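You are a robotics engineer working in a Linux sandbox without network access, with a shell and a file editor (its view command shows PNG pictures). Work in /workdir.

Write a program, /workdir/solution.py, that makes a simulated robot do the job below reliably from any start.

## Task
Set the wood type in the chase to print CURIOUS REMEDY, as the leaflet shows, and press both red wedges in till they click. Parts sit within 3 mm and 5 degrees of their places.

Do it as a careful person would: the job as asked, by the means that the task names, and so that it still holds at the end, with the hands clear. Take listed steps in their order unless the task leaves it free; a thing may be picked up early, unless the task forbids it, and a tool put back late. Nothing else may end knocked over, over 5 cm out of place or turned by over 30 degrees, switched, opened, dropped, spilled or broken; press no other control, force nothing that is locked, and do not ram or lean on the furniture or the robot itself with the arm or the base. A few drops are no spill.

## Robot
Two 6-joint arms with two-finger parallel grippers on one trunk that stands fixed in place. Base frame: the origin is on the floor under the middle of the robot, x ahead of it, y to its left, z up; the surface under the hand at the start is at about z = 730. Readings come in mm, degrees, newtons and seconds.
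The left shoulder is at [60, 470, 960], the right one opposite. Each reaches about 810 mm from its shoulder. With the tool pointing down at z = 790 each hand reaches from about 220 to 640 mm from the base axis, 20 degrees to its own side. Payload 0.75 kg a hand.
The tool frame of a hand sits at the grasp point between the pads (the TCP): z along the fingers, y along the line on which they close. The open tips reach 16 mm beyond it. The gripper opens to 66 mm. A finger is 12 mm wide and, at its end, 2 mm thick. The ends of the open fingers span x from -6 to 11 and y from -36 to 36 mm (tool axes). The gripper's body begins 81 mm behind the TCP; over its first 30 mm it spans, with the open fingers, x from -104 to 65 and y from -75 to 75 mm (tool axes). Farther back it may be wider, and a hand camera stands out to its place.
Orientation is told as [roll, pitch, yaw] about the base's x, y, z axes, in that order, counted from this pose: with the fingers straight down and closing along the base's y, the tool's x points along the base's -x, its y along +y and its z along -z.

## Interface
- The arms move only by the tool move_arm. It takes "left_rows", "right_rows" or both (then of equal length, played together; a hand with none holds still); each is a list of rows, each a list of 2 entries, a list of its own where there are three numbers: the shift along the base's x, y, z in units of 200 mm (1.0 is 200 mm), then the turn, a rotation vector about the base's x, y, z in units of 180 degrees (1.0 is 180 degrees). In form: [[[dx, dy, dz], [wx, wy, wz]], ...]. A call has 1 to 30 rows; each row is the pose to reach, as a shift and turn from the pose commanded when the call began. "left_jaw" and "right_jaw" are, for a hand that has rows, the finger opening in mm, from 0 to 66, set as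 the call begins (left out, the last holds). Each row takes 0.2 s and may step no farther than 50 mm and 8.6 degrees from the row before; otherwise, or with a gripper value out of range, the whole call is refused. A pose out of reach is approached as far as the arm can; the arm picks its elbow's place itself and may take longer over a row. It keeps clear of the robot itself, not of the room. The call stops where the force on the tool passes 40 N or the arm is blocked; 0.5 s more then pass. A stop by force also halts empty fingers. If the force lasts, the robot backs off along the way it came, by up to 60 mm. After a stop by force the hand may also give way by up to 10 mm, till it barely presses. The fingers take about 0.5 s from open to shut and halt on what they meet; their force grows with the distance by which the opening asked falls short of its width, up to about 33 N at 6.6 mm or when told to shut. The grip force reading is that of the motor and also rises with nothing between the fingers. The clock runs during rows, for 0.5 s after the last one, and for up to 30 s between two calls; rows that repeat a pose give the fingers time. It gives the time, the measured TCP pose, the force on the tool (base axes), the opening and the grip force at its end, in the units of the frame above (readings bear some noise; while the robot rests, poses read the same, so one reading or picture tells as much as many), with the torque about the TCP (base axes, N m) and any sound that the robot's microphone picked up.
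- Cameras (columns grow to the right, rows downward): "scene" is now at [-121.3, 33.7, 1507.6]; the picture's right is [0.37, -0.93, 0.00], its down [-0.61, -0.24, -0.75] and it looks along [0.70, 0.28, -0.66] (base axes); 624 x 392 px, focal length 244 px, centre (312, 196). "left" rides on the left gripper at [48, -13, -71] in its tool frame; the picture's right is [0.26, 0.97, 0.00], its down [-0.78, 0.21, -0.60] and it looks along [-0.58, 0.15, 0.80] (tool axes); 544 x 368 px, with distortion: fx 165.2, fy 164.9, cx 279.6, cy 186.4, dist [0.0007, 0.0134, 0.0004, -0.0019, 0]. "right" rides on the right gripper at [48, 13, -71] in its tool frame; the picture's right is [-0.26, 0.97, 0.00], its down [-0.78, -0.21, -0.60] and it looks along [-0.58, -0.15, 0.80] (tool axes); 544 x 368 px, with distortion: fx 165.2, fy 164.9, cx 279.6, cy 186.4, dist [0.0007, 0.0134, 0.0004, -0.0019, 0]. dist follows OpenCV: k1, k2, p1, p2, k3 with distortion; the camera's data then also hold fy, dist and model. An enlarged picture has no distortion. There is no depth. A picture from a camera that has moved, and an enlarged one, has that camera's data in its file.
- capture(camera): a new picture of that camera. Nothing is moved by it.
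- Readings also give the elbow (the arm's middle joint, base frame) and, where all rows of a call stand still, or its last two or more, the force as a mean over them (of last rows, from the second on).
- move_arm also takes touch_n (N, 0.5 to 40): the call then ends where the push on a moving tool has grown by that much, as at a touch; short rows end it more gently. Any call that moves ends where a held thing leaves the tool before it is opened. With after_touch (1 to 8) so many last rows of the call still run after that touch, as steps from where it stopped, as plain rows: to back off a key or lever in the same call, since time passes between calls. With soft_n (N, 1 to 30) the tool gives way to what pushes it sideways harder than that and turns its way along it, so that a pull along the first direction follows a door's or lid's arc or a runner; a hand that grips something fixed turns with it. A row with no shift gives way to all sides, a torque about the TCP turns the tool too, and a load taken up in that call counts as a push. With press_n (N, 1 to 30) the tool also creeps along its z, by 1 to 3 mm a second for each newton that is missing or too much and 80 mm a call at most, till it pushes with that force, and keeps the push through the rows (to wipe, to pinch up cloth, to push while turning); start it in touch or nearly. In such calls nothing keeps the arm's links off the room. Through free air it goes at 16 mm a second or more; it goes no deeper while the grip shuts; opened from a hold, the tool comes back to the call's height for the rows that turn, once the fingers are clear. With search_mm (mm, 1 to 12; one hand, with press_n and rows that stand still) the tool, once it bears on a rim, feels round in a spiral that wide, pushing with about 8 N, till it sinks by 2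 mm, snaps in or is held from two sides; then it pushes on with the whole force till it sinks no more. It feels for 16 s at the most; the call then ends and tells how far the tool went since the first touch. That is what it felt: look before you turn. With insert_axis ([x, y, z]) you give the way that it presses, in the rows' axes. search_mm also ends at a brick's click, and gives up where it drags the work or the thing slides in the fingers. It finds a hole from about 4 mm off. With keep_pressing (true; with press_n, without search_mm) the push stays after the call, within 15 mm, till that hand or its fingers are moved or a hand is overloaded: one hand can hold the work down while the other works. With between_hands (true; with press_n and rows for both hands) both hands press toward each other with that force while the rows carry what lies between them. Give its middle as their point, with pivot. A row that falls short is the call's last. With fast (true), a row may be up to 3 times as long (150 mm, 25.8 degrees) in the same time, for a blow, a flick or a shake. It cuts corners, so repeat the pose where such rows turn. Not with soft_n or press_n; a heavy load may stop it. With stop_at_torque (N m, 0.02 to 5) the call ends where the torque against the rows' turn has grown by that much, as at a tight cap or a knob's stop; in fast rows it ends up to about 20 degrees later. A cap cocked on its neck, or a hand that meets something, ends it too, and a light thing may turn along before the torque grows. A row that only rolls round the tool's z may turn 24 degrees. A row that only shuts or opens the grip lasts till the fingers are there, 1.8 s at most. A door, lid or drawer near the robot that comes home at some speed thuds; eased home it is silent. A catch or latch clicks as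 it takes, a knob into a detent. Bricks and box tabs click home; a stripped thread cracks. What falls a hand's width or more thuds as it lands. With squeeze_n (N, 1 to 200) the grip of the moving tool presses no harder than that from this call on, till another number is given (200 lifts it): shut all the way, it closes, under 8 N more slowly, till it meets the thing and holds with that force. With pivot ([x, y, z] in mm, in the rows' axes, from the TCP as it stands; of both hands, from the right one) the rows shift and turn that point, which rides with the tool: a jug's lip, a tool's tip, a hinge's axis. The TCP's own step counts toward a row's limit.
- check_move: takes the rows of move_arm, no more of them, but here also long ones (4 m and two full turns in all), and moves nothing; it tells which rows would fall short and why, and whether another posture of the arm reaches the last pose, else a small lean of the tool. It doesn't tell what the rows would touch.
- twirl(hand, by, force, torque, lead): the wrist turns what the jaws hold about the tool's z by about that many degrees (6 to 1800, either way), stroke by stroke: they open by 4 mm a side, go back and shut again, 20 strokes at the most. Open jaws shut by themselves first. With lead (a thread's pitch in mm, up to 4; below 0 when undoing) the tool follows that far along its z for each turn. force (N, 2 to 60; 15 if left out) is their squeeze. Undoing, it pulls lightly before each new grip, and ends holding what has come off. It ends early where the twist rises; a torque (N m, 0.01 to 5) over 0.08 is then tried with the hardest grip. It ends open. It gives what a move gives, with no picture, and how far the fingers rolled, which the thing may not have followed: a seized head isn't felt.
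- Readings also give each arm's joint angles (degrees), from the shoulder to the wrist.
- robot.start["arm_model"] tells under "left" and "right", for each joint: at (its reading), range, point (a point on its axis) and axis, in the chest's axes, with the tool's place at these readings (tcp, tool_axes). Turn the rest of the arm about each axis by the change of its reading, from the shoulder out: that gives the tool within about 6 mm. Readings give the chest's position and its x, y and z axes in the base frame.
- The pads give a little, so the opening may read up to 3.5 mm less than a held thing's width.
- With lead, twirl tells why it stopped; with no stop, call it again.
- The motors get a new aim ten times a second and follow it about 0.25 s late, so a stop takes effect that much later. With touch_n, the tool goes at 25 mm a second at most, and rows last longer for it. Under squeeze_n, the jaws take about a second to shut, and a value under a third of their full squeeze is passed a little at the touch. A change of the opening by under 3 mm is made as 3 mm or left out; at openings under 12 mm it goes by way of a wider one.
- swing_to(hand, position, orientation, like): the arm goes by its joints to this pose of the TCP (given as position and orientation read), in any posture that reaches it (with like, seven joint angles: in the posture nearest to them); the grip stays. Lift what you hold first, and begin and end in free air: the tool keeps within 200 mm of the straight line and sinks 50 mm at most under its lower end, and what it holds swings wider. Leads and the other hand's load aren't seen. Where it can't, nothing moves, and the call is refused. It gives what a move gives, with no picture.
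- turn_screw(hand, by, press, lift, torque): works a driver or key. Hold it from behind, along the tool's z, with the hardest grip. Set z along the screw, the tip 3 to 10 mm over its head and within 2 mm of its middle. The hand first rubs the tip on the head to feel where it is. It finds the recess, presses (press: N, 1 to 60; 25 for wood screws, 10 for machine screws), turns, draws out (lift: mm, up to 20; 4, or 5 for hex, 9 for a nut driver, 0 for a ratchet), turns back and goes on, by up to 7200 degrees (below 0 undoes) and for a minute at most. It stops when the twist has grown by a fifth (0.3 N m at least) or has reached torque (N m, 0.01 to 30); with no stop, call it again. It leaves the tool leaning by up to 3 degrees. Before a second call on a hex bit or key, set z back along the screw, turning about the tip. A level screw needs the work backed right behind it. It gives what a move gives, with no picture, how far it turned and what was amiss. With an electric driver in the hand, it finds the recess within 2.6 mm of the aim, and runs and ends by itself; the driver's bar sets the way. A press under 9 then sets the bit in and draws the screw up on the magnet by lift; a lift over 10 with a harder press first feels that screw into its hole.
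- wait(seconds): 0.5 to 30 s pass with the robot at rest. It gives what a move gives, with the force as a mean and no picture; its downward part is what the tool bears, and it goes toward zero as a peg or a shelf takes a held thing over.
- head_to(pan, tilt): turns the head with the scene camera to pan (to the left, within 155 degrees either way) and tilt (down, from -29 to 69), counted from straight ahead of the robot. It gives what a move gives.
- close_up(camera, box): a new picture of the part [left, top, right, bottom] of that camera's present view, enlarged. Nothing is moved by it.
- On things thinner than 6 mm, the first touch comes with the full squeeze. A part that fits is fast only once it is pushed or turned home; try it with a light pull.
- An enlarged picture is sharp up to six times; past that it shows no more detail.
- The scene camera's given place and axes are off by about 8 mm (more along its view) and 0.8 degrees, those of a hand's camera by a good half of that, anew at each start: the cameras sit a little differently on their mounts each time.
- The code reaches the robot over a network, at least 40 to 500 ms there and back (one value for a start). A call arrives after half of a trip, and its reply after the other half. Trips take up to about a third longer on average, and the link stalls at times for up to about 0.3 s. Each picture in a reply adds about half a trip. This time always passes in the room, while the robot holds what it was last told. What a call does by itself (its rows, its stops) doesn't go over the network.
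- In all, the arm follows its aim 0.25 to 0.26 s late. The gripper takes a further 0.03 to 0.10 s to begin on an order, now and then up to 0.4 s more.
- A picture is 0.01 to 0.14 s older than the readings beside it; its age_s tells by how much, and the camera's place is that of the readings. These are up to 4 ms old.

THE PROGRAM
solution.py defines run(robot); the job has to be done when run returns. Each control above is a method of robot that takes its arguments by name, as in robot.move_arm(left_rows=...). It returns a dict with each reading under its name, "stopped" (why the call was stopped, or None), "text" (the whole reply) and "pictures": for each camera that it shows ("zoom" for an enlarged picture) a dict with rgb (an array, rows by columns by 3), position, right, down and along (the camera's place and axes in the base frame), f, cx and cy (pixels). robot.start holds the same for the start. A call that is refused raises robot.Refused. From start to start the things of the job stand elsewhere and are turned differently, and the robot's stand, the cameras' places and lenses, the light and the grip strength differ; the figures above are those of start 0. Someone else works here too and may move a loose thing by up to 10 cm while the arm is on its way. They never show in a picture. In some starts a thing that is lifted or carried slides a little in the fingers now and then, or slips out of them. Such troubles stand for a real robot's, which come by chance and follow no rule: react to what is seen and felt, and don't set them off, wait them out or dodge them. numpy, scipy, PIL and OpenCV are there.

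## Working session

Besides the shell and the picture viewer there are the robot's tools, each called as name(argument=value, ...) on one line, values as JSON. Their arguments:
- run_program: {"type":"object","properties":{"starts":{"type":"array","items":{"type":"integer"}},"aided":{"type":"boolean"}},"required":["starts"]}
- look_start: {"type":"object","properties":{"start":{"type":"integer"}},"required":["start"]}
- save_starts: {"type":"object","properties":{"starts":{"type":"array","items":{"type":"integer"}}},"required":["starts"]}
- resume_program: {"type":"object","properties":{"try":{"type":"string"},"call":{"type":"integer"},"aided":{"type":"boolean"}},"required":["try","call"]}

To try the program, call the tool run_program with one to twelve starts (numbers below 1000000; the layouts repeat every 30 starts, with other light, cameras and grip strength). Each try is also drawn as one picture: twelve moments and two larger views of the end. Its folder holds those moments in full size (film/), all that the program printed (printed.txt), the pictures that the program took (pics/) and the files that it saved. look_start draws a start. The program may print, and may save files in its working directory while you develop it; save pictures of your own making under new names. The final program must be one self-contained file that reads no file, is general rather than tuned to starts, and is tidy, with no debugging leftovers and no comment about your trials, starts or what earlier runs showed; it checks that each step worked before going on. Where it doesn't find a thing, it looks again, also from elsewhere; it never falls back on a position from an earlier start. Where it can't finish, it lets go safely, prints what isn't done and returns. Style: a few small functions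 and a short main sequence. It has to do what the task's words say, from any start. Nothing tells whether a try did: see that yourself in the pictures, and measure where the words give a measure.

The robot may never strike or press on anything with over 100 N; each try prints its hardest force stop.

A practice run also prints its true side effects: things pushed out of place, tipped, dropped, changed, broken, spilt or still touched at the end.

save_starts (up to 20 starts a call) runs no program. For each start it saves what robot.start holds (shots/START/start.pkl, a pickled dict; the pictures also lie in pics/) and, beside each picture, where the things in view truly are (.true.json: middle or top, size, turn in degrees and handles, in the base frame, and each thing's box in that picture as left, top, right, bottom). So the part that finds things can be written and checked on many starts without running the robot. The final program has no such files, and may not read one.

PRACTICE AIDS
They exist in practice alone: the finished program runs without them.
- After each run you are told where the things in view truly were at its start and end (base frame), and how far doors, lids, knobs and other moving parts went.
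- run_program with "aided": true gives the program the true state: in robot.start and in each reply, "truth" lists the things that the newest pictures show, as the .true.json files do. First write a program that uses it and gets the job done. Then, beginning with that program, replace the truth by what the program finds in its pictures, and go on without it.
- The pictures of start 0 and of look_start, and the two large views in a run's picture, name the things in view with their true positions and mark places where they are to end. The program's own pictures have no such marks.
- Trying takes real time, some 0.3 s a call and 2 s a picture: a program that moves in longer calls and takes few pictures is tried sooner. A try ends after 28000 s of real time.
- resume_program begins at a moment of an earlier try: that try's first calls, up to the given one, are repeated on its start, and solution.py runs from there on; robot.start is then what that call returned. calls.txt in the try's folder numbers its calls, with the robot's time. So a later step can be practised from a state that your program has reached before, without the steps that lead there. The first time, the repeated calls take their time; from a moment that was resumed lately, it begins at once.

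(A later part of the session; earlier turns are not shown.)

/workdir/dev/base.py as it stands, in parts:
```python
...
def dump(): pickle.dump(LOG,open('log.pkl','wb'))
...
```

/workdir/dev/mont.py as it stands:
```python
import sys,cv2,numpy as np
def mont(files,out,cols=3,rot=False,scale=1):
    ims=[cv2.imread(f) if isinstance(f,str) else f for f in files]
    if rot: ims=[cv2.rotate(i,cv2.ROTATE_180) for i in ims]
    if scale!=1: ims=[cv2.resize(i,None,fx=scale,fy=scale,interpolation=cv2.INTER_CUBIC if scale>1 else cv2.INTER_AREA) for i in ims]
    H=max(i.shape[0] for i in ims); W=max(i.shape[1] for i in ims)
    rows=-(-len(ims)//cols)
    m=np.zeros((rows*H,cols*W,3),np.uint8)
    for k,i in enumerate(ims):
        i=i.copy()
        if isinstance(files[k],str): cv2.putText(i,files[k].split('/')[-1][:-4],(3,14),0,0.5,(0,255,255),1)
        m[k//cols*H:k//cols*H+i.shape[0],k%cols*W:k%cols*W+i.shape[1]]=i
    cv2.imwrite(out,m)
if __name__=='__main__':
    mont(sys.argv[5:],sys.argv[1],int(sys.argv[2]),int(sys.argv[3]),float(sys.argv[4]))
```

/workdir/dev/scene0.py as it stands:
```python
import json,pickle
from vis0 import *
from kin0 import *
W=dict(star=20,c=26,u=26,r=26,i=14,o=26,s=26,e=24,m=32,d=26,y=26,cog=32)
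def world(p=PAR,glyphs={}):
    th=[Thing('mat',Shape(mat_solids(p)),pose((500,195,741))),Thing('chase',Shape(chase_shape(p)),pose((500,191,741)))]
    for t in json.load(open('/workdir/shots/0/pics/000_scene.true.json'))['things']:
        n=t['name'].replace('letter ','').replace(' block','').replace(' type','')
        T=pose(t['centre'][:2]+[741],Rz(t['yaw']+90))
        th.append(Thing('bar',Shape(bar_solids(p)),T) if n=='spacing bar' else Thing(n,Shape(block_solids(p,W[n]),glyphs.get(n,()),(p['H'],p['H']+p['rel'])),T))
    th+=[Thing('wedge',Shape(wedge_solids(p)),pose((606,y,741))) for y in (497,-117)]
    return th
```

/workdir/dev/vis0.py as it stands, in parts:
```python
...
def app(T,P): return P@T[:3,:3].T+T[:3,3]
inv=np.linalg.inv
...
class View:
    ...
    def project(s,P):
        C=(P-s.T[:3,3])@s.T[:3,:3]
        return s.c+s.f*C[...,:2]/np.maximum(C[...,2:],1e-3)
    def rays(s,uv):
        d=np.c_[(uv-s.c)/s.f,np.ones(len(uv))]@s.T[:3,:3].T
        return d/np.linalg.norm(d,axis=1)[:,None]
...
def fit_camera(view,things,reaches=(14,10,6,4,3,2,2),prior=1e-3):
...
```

View /tmp/m.png

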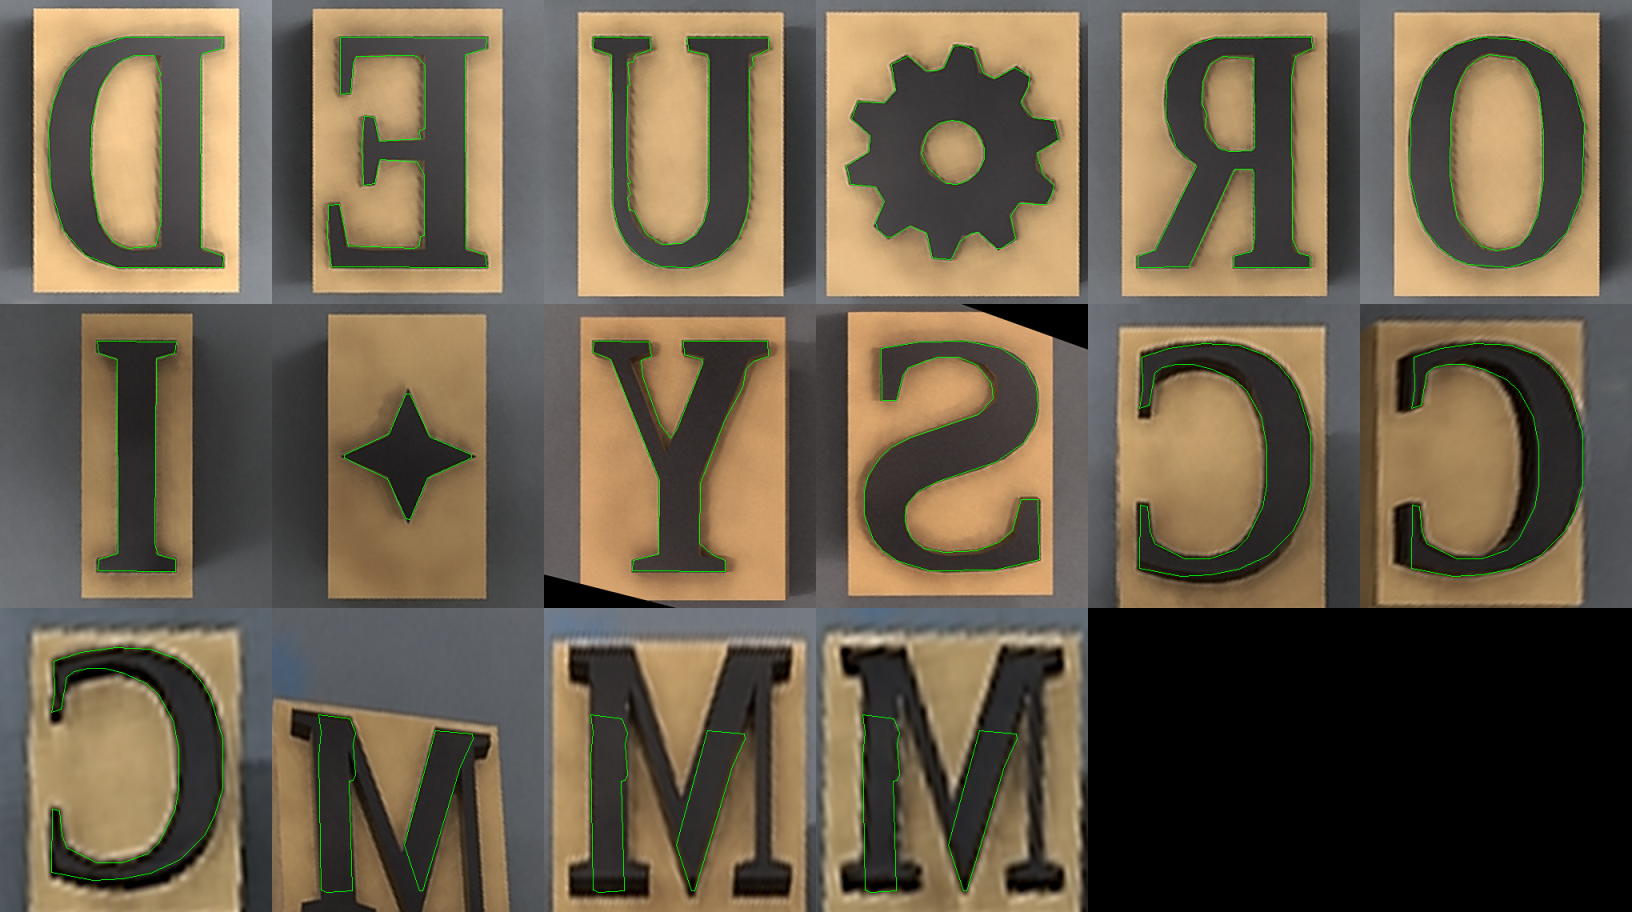

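```bash
cd /workdir; cat > dev/glyphs.py <<'EOF'
import sys; sys.path.insert(0,'/workdir/dev')
from scene0 import *
from mont import mont
LOG=pickle.load(open('/workdir/runs/006_start0/log.pkl','rb'))
p,th,VT=pickle.load(open('/workdir/dev/bundle.pkl','rb'))
def vw(i):
    v=View(list(LOG[i][2]['pictures'].values())[0]); v.T,v.c=VT[i]; return v
# re-initialise the M view from its neighbour's correction
a=vw(64); b=vw(68); b.T=b.T0@inv(a.T0)@a.T; fit_camera(b,th,(8,6,4,3,2)); c=vw(69); c.T=b.T; fit_camera(c,th,(6,4,3,2),prior=.3); VT[69]=(c.T,c.c); VT[68]=(b.T,b.c)
pickle.dump((p,th,VT),open('/workdir/dev/bundle.pkl','wb'))
res=.1; ims=[]; G={}
use={'d':[11],'e':[14],'u':[17],'cog':[20],'r':[23],'o':[26],'i':[32],'star':[35],'y':[73],'s':[76],'c':[66,53],'m':[69,66]}
for name,ids in use.items():
    w=W[name]; xs=np.arange(19,-19,-res); ys=np.arange(17,-17,-res); X,Y=np.meshgrid(xs,ys,indexing='ij')
    acc=[]
    for i in ids:
        v=vw(i)
        t=min([t for t in th if t.name==name],key=lambda t:np.linalg.norm(v.project(t.T[:3,3])-[272,185]))
        fit_camera(v,[th[0],t],(2,2),prior=.3)
        for z in (21.4,22.2,23):
            uv=v.project(app(t.T,np.stack([X,Y,np.full_like(X,z)],-1))).astype('f4')
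            im=cv2.remap(v.rgb,uv[...,0],uv[...,1],cv2.INTER_CUBIC)
            r=im[...,0].astype('f4'); ins=(np.abs(X)<17)&(np.abs(Y)<w/2-1)
            lo,hi=np.percentile(r[ins],12),np.percentile(r[ins],75)
            acc.append((r-lo)/(hi-lo))
        ims.append(im[:,:,::-1].copy())
    a=np.max(acc,0); m=((cv2.GaussianBlur(a,(0,0),1.3)<(.42 if len(ids)>1 else .3))&(np.abs(X)<14.5)&(np.abs(Y)<w/2-1.9)).astype('u1')
    m=cv2.morphologyEx(m,cv2.MORPH_OPEN,np.ones((3,3)))
    cs,h=cv2.findContours(m,cv2.RETR_CCOMP,cv2.CHAIN_APPROX_NONE); loops=[]
    for c,hh in zip(cs,h[0]):
        if cv2.contourArea(c)<900: continue
        c=cv2.approxPolyDP(c,3.3,True)[:,0]; L=np.c_[19-c[:,1]*res,17-c[:,0]*res]
        area=.5*(L[:,0]*np.roll(L[:,1],-1)-L[:,1]*np.roll(L[:,0],-1)).sum()
        if (area>0)!=(hh[3]<0): L=L[::-1]
        loops.append(L)
        for k in range(len(ids)): cv2.polylines(ims[-1-k],[c],True,(0,255,0),1)
    G[name]=loops; print(name,' | '.join(' '.join('%d,%d'%tuple(np.round(10*v)) for v in l) for l in loops))
pickle.dump(G,open('/workdir/dev/glyphs.pkl','wb'))
mont(ims,'/tmp/m.png',5,False,.9)
# board and leaflet corners from the scene picture
v=vw(5)
def hit(u,z):
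    d=v.rays(np.array([u],float))[0]; return (v.T[:3,3]+d*(z-v.T[2,3])/d[2]).round(0)
for u in [(139,91),(548,156),(552,300),(59,203)]: print('board',hit(u,741))
for u in [(220,101),(430,133)]: print('leaflet foot',hit(u,730))
EOF
python3 dev/glyphs.py
```

```text
d 131,57 102,88 47,108 -30,109 -97,92 -128,65 -144,25 -144,-108 -131,-107 -120,-81 117,-80 124,-83 131,-107 142,-108 144,12 | 122,-12 118,-24 98,-31 -83,-32 -121,-24 -124,10 -116,29 -88,48 -34,57 29,57 66,51 92,40 116,17
e 144,85 73,85 75,72 111,69 120,64 121,-6 109,-22 29,-22 24,-15 15,-16 12,35 41,42 44,54 9,58 -41,55 -39,42 -9,34 -13,-12 -30,-21 -107,-21 -105,-16 -123,-11 -120,76 -67,87 -67,98 -143,96 -144,-98 -131,-96 -127,-78 -120,-72 121,-71 131,-97 142,-98
u 144,108 133,109 127,90 121,86 -66,84 -112,69 -136,43 -144,18 -143,-18 -132,-47 -106,-73 -79,-83 -54,-87 107,-86 123,-90 132,-110 143,-110 143,-9 131,-11 126,-33 120,-36 -62,-36 -86,-30 -103,-19 -114,-2 -116,16 -99,46 -64,67 112,68 126,58 131,39 144,39
cog 134,-11 132,-1 103,16 102,32 120,55 111,76 77,71 62,85 64,117 46,126 23,104 9,103 -3,108 -17,132 -38,128 -42,97 -59,86 -93,96 -106,82 -91,54 -98,35 -131,25 -134,3 -105,-13 -99,-29 -120,-56 -112,-75 -100,-79 -79,-73 -60,-88 -63,-118 -45,-128 -25,-112 0,-106 18,-133 40,-127 43,-102 56,-89 65,-86 94,-97 107,-81 93,-55 98,-40 128,-28 | 41,12 39,-17 17,-38 -14,-38 -33,-23 -39,-11 -38,9 -22,29 -2,40 23,35
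r 144,-109 143,13 134,41 120,58 90,72 45,73 10,62 -13,35 -121,85 -130,107 -143,108 -143,45 -19,-14 -21,-37 -120,-38 -130,-12 -143,-12 -143,-107 -130,-107 -125,-92 -108,-85 95,-84 123,-89 132,-109 | 124,2 120,-38 6,-38 2,-33 5,7 31,24 90,28 112,20
o 145,11 133,54 118,74 98,89 43,107 -30,108 -82,96 -119,71 -140,34 -144,-15 -130,-58 -100,-88 -39,-109 37,-110 88,-96 124,-69 138,-44 | 127,8 122,-24 109,-39 80,-53 42,-59 -37,-59 -81,-51 -103,-41 -117,-28 -123,0 -118,19 -82,50 -29,59 48,58 81,52 108,39 118,29
i 144,49 131,49 123,25 -118,22 -127,27 -132,48 -142,48 -144,-48 -131,-48 -123,-24 -41,-22 120,-24 127,-31 131,-49 143,-49
star 80,1 29,23 -1,81 -27,26 -80,-1 -28,-24 1,-80 25,-26
y 144,109 133,109 127,93 110,81 -30,26 -121,27 -130,59 -143,60 -144,-53 -130,-54 -110,-22 -32,-22 93,-76 115,-81 130,-108 143,-109 144,-3 133,-3 127,-25 117,-28 35,4 23,14 43,30 105,51 124,53 131,39 144,41
s 134,88 70,87 71,70 101,62 112,53 124,19 124,-9 112,-35 100,-47 74,-55 50,-35 21,50 9,75 -5,90 -31,106 -51,110 -83,108 -103,100 -128,74 -143,32 -143,-49 -130,-108 -58,-108 -58,-90 -98,-78 -112,-62 -123,-35 -125,13 -121,32 -107,50 -82,59 -65,59 -46,45 -32,19 -4,-62 17,-89 55,-107 88,-105 115,-91 135,-60 143,-20 142,41
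c 140,-24 143,53 129,103 64,104 65,92 105,84 118,63 123,21 117,-3 90,-33 53,-49 20,-54 -57,-48 -88,-36 -106,-22 -118,-5 -124,16 -123,52 -104,87 -60,93 -58,106 -129,106 -144,51 -139,-25 -115,-69 -93,-88 -67,-101 -33,-110 26,-110 81,-95 109,-77 121,-63
m 143,136 125,135 120,110 -105,109 -125,118 -130,136 -144,138 -144,40 -129,40 -118,65 41,63 50,56 13,38 -144,-11 -144,-20 44,-81 43,-89 11,-96 -115,-95 -122,-91 -129,-70 -144,-68 -144,-139 -130,-138 -123,-118 -106,-113 96,-114 117,-118 128,-138 142,-138 143,-62 -41,-1 141,59
board [699. 585. 741.]
board [ 705. -211.  741.]
board [ 398. -210.  741.]
board [394. 586. 741.]
leaflet foot [721. 422. 730.]
leaflet foot [728.   3. 730.]
```

View /tmp/m.png

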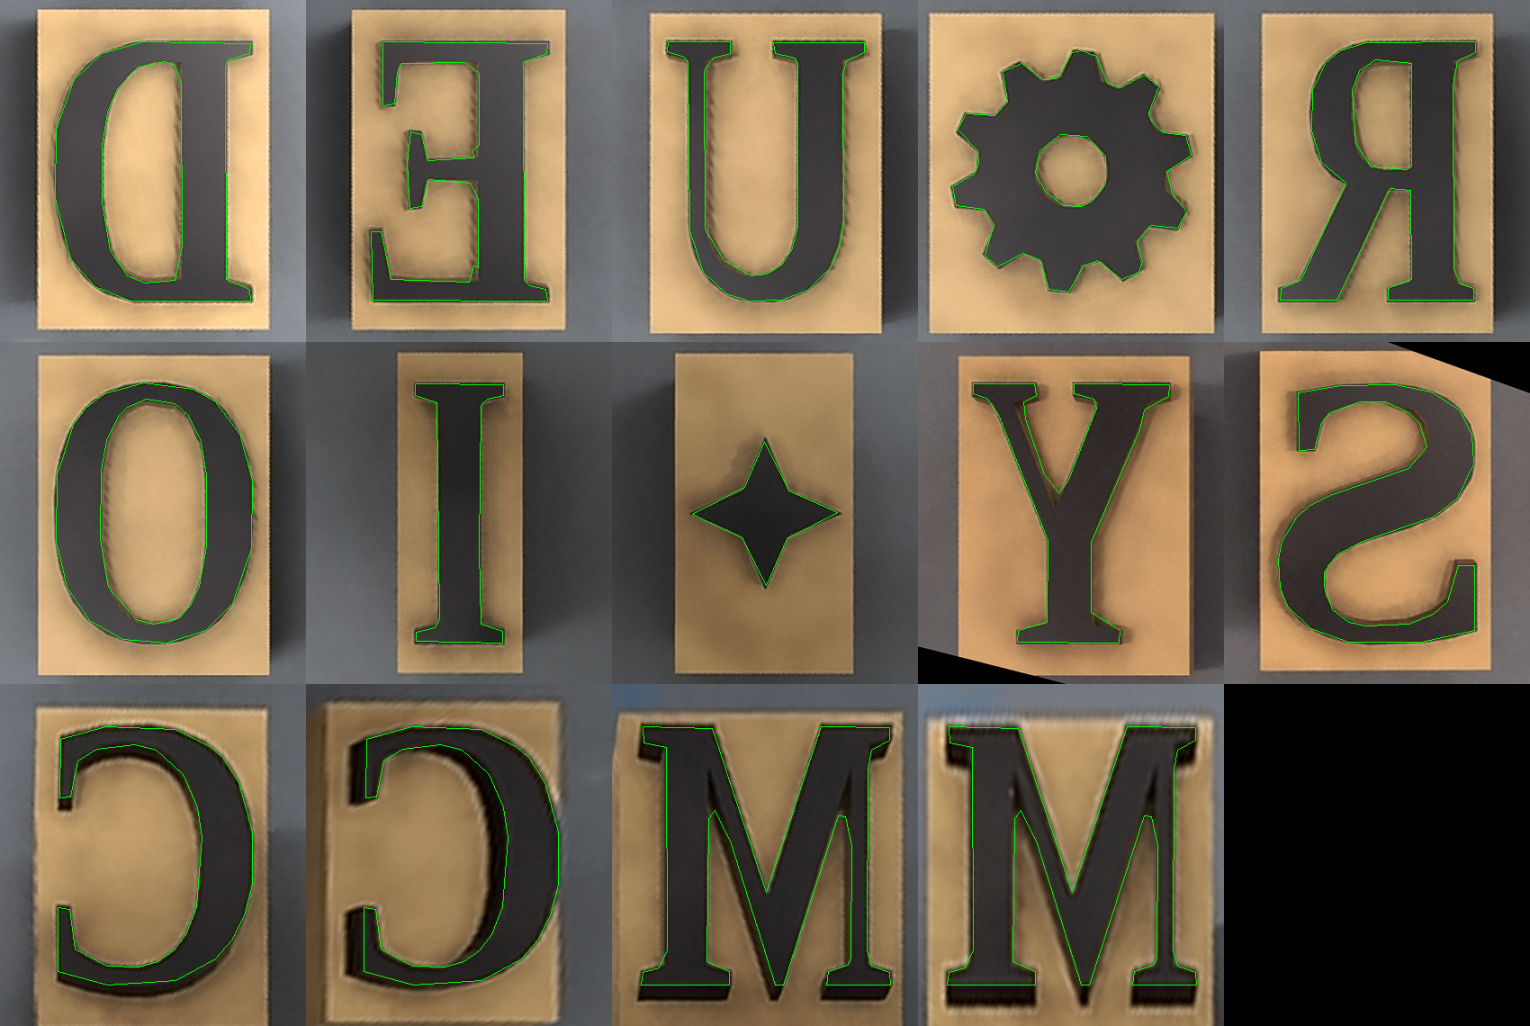

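```bash
cd /workdir && ls -la . dev runs && cat dev/kin0.py && cat dev/base.py | tail -n +60
```

```text
.:
total 36
drwxr-xr-x  7 agent agent 4096 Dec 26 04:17 .
drwxr-xr-x 22 root  root  4096 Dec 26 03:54 ..
drwxr-xr-x  2 agent agent 4096 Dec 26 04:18 dev
drwxr-xr-x  2 agent agent 4096 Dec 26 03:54 pics
drwxr-xr-x 12 agent agent 4096 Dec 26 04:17 runs
drwxr-xr-x 37 agent agent 4096 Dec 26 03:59 shots
-rw-r--r--  1 agent agent 4966 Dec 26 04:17 solution.py
drwxr-xr-x  3 agent agent 4096 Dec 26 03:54 start0

dev:
total 320
drwxr-xr-x 2 agent agent   4096 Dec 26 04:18 .
drwxr-xr-x 7 agent agent   4096 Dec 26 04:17 ..
-rw-r--r-- 1 agent agent   4377 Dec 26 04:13 base.py
-rw-r--r-- 1 agent agent 244509 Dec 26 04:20 bundle.pkl
-rw-r--r-- 1 agent agent   4215 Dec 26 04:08 bundle.py
-rw-r--r-- 1 agent agent    701 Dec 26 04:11 ctl.py
-rw-r--r-- 1 agent agent    511 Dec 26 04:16 ctl2.py
-rw-r--r-- 1 agent agent   6677 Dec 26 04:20 glyphs.pkl
-rw-r--r-- 1 agent agent   2610 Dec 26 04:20 glyphs.py
-rw-r--r-- 1 agent agent   2157 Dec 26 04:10 kcal.py
-rw-r--r-- 1 agent agent   2379 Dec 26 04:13 kin0.py
-rw-r--r-- 1 agent agent    839 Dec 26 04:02 mont.py
-rw-r--r-- 1 agent agent   1140 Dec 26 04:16 plot.py
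-rw-r--r-- 1 agent agent    389 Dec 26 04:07 rect.py
-rw-r--r-- 1 agent agent    761 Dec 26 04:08 scene0.py
-rw-r--r-- 1 agent agent   8462 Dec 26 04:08 vis0.py

runs:
total 48
drwxr-xr-x 12 agent agent 4096 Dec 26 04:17 .
drwxr-xr-x  7 agent agent 4096 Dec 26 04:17 ..
drwxr-xr-x  3 agent agent 4096 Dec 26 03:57 002_start1
drwxr-xr-x  4 agent agent 4096 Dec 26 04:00 004_start0
drwxr-xr-x  4 agent agent 4096 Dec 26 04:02 005_start0
drwxr-xr-x  4 agent agent 4096 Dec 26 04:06 006_start0
drwxr-xr-x  4 agent agent 4096 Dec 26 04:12 007_start0
drwxr-xr-x  4 agent agent 4096 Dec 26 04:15 008_start0
drwxr-xr-x  4 agent agent 4096 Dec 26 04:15 008_start1
drwxr-xr-x  4 agent agent 4096 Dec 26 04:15 008_start2
drwxr-xr-x  4 agent agent 4096 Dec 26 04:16 009_start0
drwxr-xr-x  4 agent agent 4096 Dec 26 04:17 010_start0
import numpy as np
from scipy.spatial.transform import Rotation as Rot
R0 = np.diag([-1.0, 1.0, -1.0])
def rot_of(rpy): return Rot.from_euler('xyz', rpy, degrees=True).as_matrix() @ R0
def Ry(a): return Rot.from_euler('y',a,degrees=True).as_matrix()
def Rz(a): return Rot.from_euler('z',a,degrees=True).as_matrix()
def Rx(a): return Rot.from_euler('x',a,degrees=True).as_matrix()
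J6=[0,1,3,4,5,6]
class Kin:
    def __init__(s, start, side):
        m=start['arm_model'][side]; c=np.array(start['chest position'])
        s.q0=np.radians(np.array(m['at'])[J6]); s.pt=np.array(m['point'])[J6]+c
        s.ax=np.array(m['axis'])[J6]; s.ax/=np.linalg.norm(s.ax,axis=1)[:,None]
        s.p0=np.array(m['tcp'])+c; s.R0=Rot.from_matrix(np.array(m['tool_axes']).T).as_matrix()
        s.lim=np.radians(np.array(m['range'])[J6])
    def fk(s,q,jac=False):
        R=np.eye(3); t=np.zeros(3); A=[];P=[]
        Rs=Rot.from_rotvec(s.ax*(q-s.q0)[:,None]).as_matrix()
        for i in range(6):
            A.append(R@s.ax[i]); P.append(R@s.pt[i]+t)
            t=t+R@(s.pt[i]-Rs[i]@s.pt[i]); R=R@Rs[i]
        p=R@s.p0+t; R=R@s.R0
        if not jac: return p,R
        A=np.array(A);P=np.array(P)
        return p,R,np.vstack([np.cross(A,p-P).T,A.T])
    def ik(s,p,R,q):
        q=np.array(q,float)
        for it in range(60):
            pp,RR,J=s.fk(q,True)
            e=np.r_[p-pp,200*Rot.from_matrix(R@RR.T).as_rotvec()]; J[3:]*=200
            if np.linalg.norm(e)<1e-3: break
            dq=np.linalg.solve(J.T@J+4*np.eye(6),J.T@e)
            q=np.clip(q+dq*min(1,0.4/np.abs(dq).max()),s.lim[:,0],s.lim[:,1])
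        return q,np.linalg.norm(e)
def rpy_of(R): return Rot.from_matrix(R@R0).as_euler('xyz',degrees=True)
def q_est(K,r,side):
    qr=np.radians(np.array(r[side+'_joint angles'])[J6]); q=qr.copy()
    p=np.array(r[side+'_position']); R=rot_of(r[side+'_orientation']); el=np.array(r[side+'_elbow'])
    for it in range(2):
        pp,RR,J=K.fk(q,True)
        Rs=Rot.from_rotvec(K.ax[:2]*(q-K.q0)[:2,None]).as_matrix()
        e=K.pt[0]+Rs[0]@(K.pt[1]+Rs[1]@(K.pt[2]-K.pt[1])-K.pt[0])
        Je=np.zeros((3,6)); Je[:,:2]=(J[:3,:2].T+np.cross(J[3:,:2].T,e-pp)).T
        A=np.vstack([J[:3],57.3*J[3:],57.3*np.eye(6),Je*.5])
        b=np.r_[p-pp,57.3*Rot.from_matrix(R@RR.T).as_rotvec(),57.3*(qr-q),(el-e)*.5]
        q=q+np.linalg.lstsq(A,b,rcond=None)[0]
    return q
        s.r = robot.start; s.K=Kin(robot.start,side)
        s.cp = np.array(s.r[side+'_position'], float); s.cR = rot_of(s.r[side+'_orientation'])
    @property
    def p(s): return np.array(s.r[s.side+'_position'], float)
    @property
    def R(s): return rot_of(s.r[s.side+'_orientation'])
    @property
    def q(s): return np.radians(np.array(s.r[s.side+'_joint angles'])[J6])
    def go(s, p, R=None, jaw=None, step=40, hold=1, **kw):
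        p = np.array(p, float); R = s.cR if R is None else R
        q,e=s.K.ik(p,R,s.q)
        if e>0.5: print('UNREACHABLE',p,e); return s.r
        d = p - s.cp; w = Rot.from_matrix(R @ s.cR.T).as_rotvec(degrees=True)
        n = int(max(1, np.ceil(np.linalg.norm(d)/step), np.ceil(np.linalg.norm(w)/8)))
        rows = [[list(d*k/n/200), list(w*k/n/180)] for k in range(1, n+1)]
        rows += [rows[-1]]*hold
        a = {s.side+'_rows': rows}
        if jaw is not None: a[s.side+'_jaw'] = jaw
        s.r = s.robot.move_arm(**a, **kw)
        s.cp, s.cR = p, R
        s.r['cmd']=(s.side,p,R)
        if s.r['stopped']: print('stopped',s.r['stopped'])
        return s.r
def proj(pic, P):
    d = np.array(P, float)-pic['position']
    return np.array([pic['cx']+pic['f']*d@pic['right']/(d@pic['along']), pic['cy']+pic['f']*d@pic['down']/(d@pic['along'])])
def zoom_at(robot, cam, pic, P, z):
    c = proj(pic,P); H,W = pic['rgb'].shape[:2]
    w,h = W/z/2, H/z/2
    c = np.clip(c,[w,h],[W-w,H-h])
    return robot.close_up(camera=cam, box=[int(round(v)) for v in (c[0]-w,c[1]-h,c[0]+w,c[1]+h)])
```

```bash
cd /workdir && cat dev/vis0.py && cat dev/scene0.py
```

```text
import numpy as np, cv2
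from scipy.spatial import ConvexHull
from scipy.spatial.transform import Rotation as Rot
from scipy.ndimage import gaussian_filter1d
COL = dict(mat=(108,118,132), iron=(72,72,80), stone=(170,162,150), red=(150,45,42), wood=(205,165,110), ink=(48,46,50), bar=(150,92,52), table=(165,168,168), finger=(35,35,35))
def pose(p=(0,0,0), R=np.eye(3)):
    T=np.eye(4); T[:3,:3]=R; T[:3,3]=p; return T
def rotv(w): return Rot.from_rotvec(w).as_matrix()
def app(T,P): return P@T[:3,:3].T+T[:3,3]
inv=np.linalg.inv
def box(x0,x1,y0,y1,z0,z1): return np.array([(x,y,z) for x in (x0,x1) for y in (y0,y1) for z in (z0,z1)],float)
class Shape:
    def __init__(s, solids, glyph=(), relief=(0,0), step=2.0, counts=None):
        s.planes=[];s.col=[];P=[];T=[];s.counts=[];s.kind=[]
        it=iter(counts) if counts else None
        for V,mat,edges in solids:
            if len(V)==8 and counts is not None: eq=np.zeros((6,4)); pairs=[(i,j) for i in range(8) for j in range(i) if bin(i^j).count('1')==1]
            else:
                eq=np.unique(np.round(ConvexHull(V).equations,6)+0.0,axis=0)
                on=np.abs(V@eq[:,:3].T+eq[:,3])<1e-2
                pairs=[(i,j) for i in range(len(V)) for j in range(i) if (on[i]&on[j]).sum()>=2]
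            s.planes.append(eq); s.col.append(COL[mat]); s.kind.append(mat)
            for i,j in pairs if edges else ():
                d=V[j]-V[i]; L=np.linalg.norm(d); n=next(it) if it else int(L/(step*max(1,(L/40)**.5))); s.counts.append(n)
                if n<2: continue
                P.append(V[i]+d*((np.arange(n)+.5)/n)[:,None]); T.append(np.tile(d/L,(n,1)))
        nb=sum(len(p) for p in P)
        for loop in glyph:
            for a,b in zip(loop,np.roll(loop,-1,0)):
                d=b-a; L=np.linalg.norm(d); n=int(L/1.5+.3)
                if n<1: continue
                P.append(np.c_[a+d*((np.arange(n)+.5)/n)[:,None],np.full(n,relief[0])]); T.append(np.tile(np.r_[d/L,0],(n,1)))
        s.P=np.vstack(P) if P else np.zeros((0,3)); s.T=np.vstack(T) if T else np.zeros((0,3))
        s.ink=np.arange(len(s.P))>=nb; s.relief=relief[1]-relief[0]
class Thing:
    def __init__(s,name,shape,T): s.name,s.shape,s.T=name,shape,T
class View:
    def __init__(s,pic):
        rgb=pic['rgb']; s.f=pic['f']; s.c=np.array([pic['cx'],pic['cy']])
        if 'dist' in pic:
            K=np.array([[pic['f'],0,pic['cx']],[0,pic['fy'],pic['cy']],[0,0,1]]); K2=K.copy(); K2[1,1]=s.f
            rgb=cv2.undistort(rgb,K,np.array(pic['dist']),None,K2)
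        s.rgb=rgb; s.img=rgb.astype('f4')
        s.T=pose(pic['position'],Rot.from_matrix(np.array([pic['right'],pic['down'],pic['along']]).T).as_matrix())
        s.T0=s.T.copy()
    def project(s,P):
        C=(P-s.T[:3,3])@s.T[:3,:3]
        return s.c+s.f*C[...,:2]/np.maximum(C[...,2:],1e-3)
    def rays(s,uv):
        d=np.c_[(uv-s.c)/s.f,np.ones(len(uv))]@s.T[:3,:3].T
        return d/np.linalg.norm(d,axis=1)[:,None]
def cast(things,o,D):
    best=np.full(len(D),1e5); col=np.tile(np.array(COL['table'],float),(len(D),1)); hid=np.zeros(len(D),bool)
    for th in things:
        ol=(o-th.T[:3,3])@th.T[:3,:3]; Dl=D@th.T[:3,:3]
        for eq,c,k in zip(th.shape.planes,th.shape.col,th.shape.kind):
            den=Dl@eq[:,:3].T; t=-(eq[:,:3]@ol+eq[:,3])/np.where(np.abs(den)<1e-9,1e-9,den)
            ent=np.where(den<0,t,-1e5); face=ent.argmax(1); t0=ent.max(1)
            hit=(t0<np.where(den>=0,t,1e5).min(1))&(t0>0)&(t0<best)
            up=(eq[:,:3]@th.T[2,:3])[face[hit]]
            best[hit]=t0[hit]; col[hit]=np.outer(.55+.45*np.clip(up,-.3,1),c); hid[hit]=k=='finger'
    return best,col,hid
def samples(view,things):
    o=view.T[:3,3]; P=[];T=[];own=[];ink=[];idx=[];lift=[]
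    for k,th in enumerate(things):
        sh=th.shape; p=sh.P.copy(); ol=(o-th.T[:3,3])@th.T[:3,:3]
        out=np.c_[sh.T[:,1],-sh.T[:,0]]
        up=sh.ink&(((ol-p)[:,:2]*out).sum(1)<0); p[up,2]+=sh.relief
        P.append(app(th.T,p)); T.append(sh.T@th.T[:3,:3].T); own.append(np.full(len(p),k)); ink.append(sh.ink); idx.append(np.arange(len(p))); lift.append(up)
    P,T,own,ink,idx,lift=[np.concatenate(a) for a in (P,T,own,ink,idx,lift)]
    uv=view.project(P); t=view.project(P+.1*T)-uv; ln=np.linalg.norm(t,axis=1); t/=ln[:,None]+1e-9
    H,W=view.img.shape[:2]
    ok=(uv>4).all(1)&(uv<[W-5,H-5]).all(1)&((P-o)@view.T[:3,2]>20)
    P,own,ink,uv,t,idx,lift=[a[ok] for a in (P,own,ink,uv,t,idx,lift)]
    n=np.c_[-t[:,1],t[:,0]]
    dist,col,hid=cast(things,o,view.rays(np.vstack([uv,uv-1.5*n,uv+1.5*n])))
    N=len(P); a,b=col[N:2*N],col[2*N:]
    a[ink]=COL['ink']
    ok=(dist[:N]>np.linalg.norm(P-o,axis=1)-.5)&~hid.reshape(3,N).any(0)&(np.linalg.norm(np.log(b/a),axis=1)>.3)
    return dict(P=P[ok],own=own[ok],uv=uv[ok],n=n[ok],a=a[ok],b=b[ok],idx=idx[ok],ink=ink[ok],lift=lift[ok])
def search(view,S,reach):
    s=np.arange(-reach-3,reach+3.01,.5); n=S['n']; t=np.c_[-n[:,1],n[:,0]]
    prof=0
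    for k in (-1,0,1):
        xy=((S['uv']+k*t)[:,None]+s[None,:,None]*n[:,None]).astype('f4')
        prof=prof+cv2.remap(view.img,xy[...,0],xy[...,1],cv2.INTER_LINEAR,borderMode=cv2.BORDER_REPLICATE)/3
    d=S['b']-S['a']; d/=np.linalg.norm(d,axis=1)[:,None]
    g=gaussian_filter1d((prof*d[:,None]).sum(2),1.6,axis=1,order=1)[:,4:-4]
    lg=np.log(prof+8); step=lg[:,8:]-lg[:,:-8]; want=np.log((S['b']+8)/(S['a']+8)); size=np.linalg.norm(want,axis=1)[:,None]
    along=(step*want[:,None]).sum(2)/size
    good=(along>.25*size)&(along>.75*np.linalg.norm(step,axis=2))
    peak=good[:,1:-1]&(g[:,1:-1]>g[:,:-2])&(g[:,1:-1]>=g[:,2:])&(g[:,1:-1]>0)
    off=s[5:-5]
    score=np.where(peak,np.minimum(along[:,1:-1]/size,1)*np.exp(-.5*(off/reach)**2),0)
    k=score.argmax(1); i=np.arange(len(k)); l,m,r=g[i,k],g[i,k+1],g[i,k+2]
    o=off[k]+.25*(l-r)/np.minimum(l-2*m+r,-1e-6)
    found=score[i,k]>0
    return S['uv']+np.where(found,o,0)[:,None]*n, found
def moved(T,x): return pose(T[:3,3]+x[:3],rotv(x[3:]/100)@T[:3,:3])
def jac(view,P,n,centre):
    R=view.T[:3,:3]; C=(P-view.T[:3,3])@R
    g=(np.c_[n,-(n*C[:,:2]).sum(1)/C[:,2]]*view.f/C[:,2:])@R.T
    return np.c_[g,np.cross(P-centre,g)/100]
def fit_camera(view,things,reaches=(14,10,6,4,3,2,2),prior=1e-3):
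    for reach in reaches:
        S=samples(view,things); tgt,ok=search(view,S,reach)
        for it in range(5):
            r=((tgt-view.project(S['P']))*S['n']).sum(1)
            w=ok/(1+(r/max(.4,reach*.3/(1+it*.4)))**2)
            J=-jac(view,S['P'],S['n'],view.T[:3,3])
            view.T=moved(view.T,np.linalg.solve(J.T@(J*w[:,None])+prior*np.eye(6),J.T@(w*r)))
    r=((tgt-view.project(S['P']))*S['n']).sum(1)
    return S,tgt,ok,r
def draw(view,things,scale=2,reach=2):
    S=samples(view,things); tgt,ok=search(view,S,reach)
    im=cv2.resize(view.rgb[:,:,::-1],None,fx=scale,fy=scale,interpolation=cv2.INTER_CUBIC)
    r=np.linalg.norm(tgt-S['uv'],axis=1)
    for u,o,e in zip(S['uv'],ok,r):
        cv2.circle(im,tuple(np.round(((u+.5)*scale-.5)*16).astype(int)),14,(0,255,0) if o and e<.7 else (0,255,255) if o else (0,0,255),-1,cv2.LINE_AA,4)
    return im
PAR=dict(a=105,b=47,wall=14,floor=4,top=14,nw=10.5,nd=6,fy0=90,fy1=104,fx0=12,fx1=45,ty0=108,ty1=116,tx0=16,tx1=41,H=21.5,L=18,dw=0,barw=10,barl=110,barh=12,rel=1.8,wl=16,ww=8,wh=20,wt=8,wb=4,mx0=-100,mx1=170,my0=-380,my1=380)
def chase_shape(p,counts=None):
    a,b,w,f,t=p['a'],p['b'],p['wall'],p['floor'],p['top']
    so=[(box(-b-w+.01,b+w-.01,-a-w+.01,a+w-.01,f-1,f),'stone',False),(box(-b-w,b+w,-a-w,a+w,0,f-.1),'iron',False)]
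    def bx(*v): v=np.sort(np.reshape(v,(3,2)),1).ravel(); return box(*v)
    for s in (-1,1):
        so.append((bx(s*b,s*(b+w),-a-w,a+w,f,t),'iron',True))
        so.append((bx(-p['nw'],p['nw'],s*(a+p['nd']),s*(a+w),f,t),'iron',True))
        for u in (-1,1): so.append((bx(u*p['nw'],u*b,s*a,s*(a+w),f,t),'iron',True))
        so.append((bx(s*p['fx0'],s*p['fx1'],p['fy0'],p['fy1'],f,f+.05),'red',True))
        so.append((bx(s*p['tx0'],s*p['tx1'],p['ty0'],p['ty1'],t,t+.05),'red',True))
    return so
def block_solids(p,w): return [(box(-p['L'],p['L'],-w/2-p['dw'],w/2+p['dw'],0,p['H']),'wood',True)]
def bar_solids(p): return [(box(-p['barw'],p['barw'],-p['barl'],p['barl'],0,p['barh']),'bar',True)]
def wedge_solids(p): return [(np.array([(x*p['wl'],y*a,z) for x in (-1,1) for y in (-1,1) for a,z in ((p['wb'],0),(p['ww'],p['wt']),(p['ww'],p['wh']))],float),'red',True)]
def mat_solids(p): return [(box(p['mx0'],p['mx1'],p['my0'],p['my1'],-6,0),'mat',False)]
import json,pickle
from vis0 import *
from kin0 import *
W=dict(star=20,c=26,u=26,r=26,i=14,o=26,s=26,e=24,m=32,d=26,y=26,cog=32)
def world(p=PAR,glyphs={}):
    th=[Thing('mat',Shape(mat_solids(p)),pose((500,195,741))),Thing('chase',Shape(chase_shape(p)),pose((500,191,741)))]
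    for t in json.load(open('/workdir/shots/0/pics/000_scene.true.json'))['things']:
        n=t['name'].replace('letter ','').replace(' block','').replace(' type','')
        T=pose(t['centre'][:2]+[741],Rz(t['yaw']+90))
        th.append(Thing('bar',Shape(bar_solids(p)),T) if n=='spacing bar' else Thing(n,Shape(block_solids(p,W[n]),glyphs.get(n,()),(p['H'],p['H']+p['rel'])),T))
    th+=[Thing('wedge',Shape(wedge_solids(p)),pose((606,y,741))) for y in (497,-117)]
    return th
```

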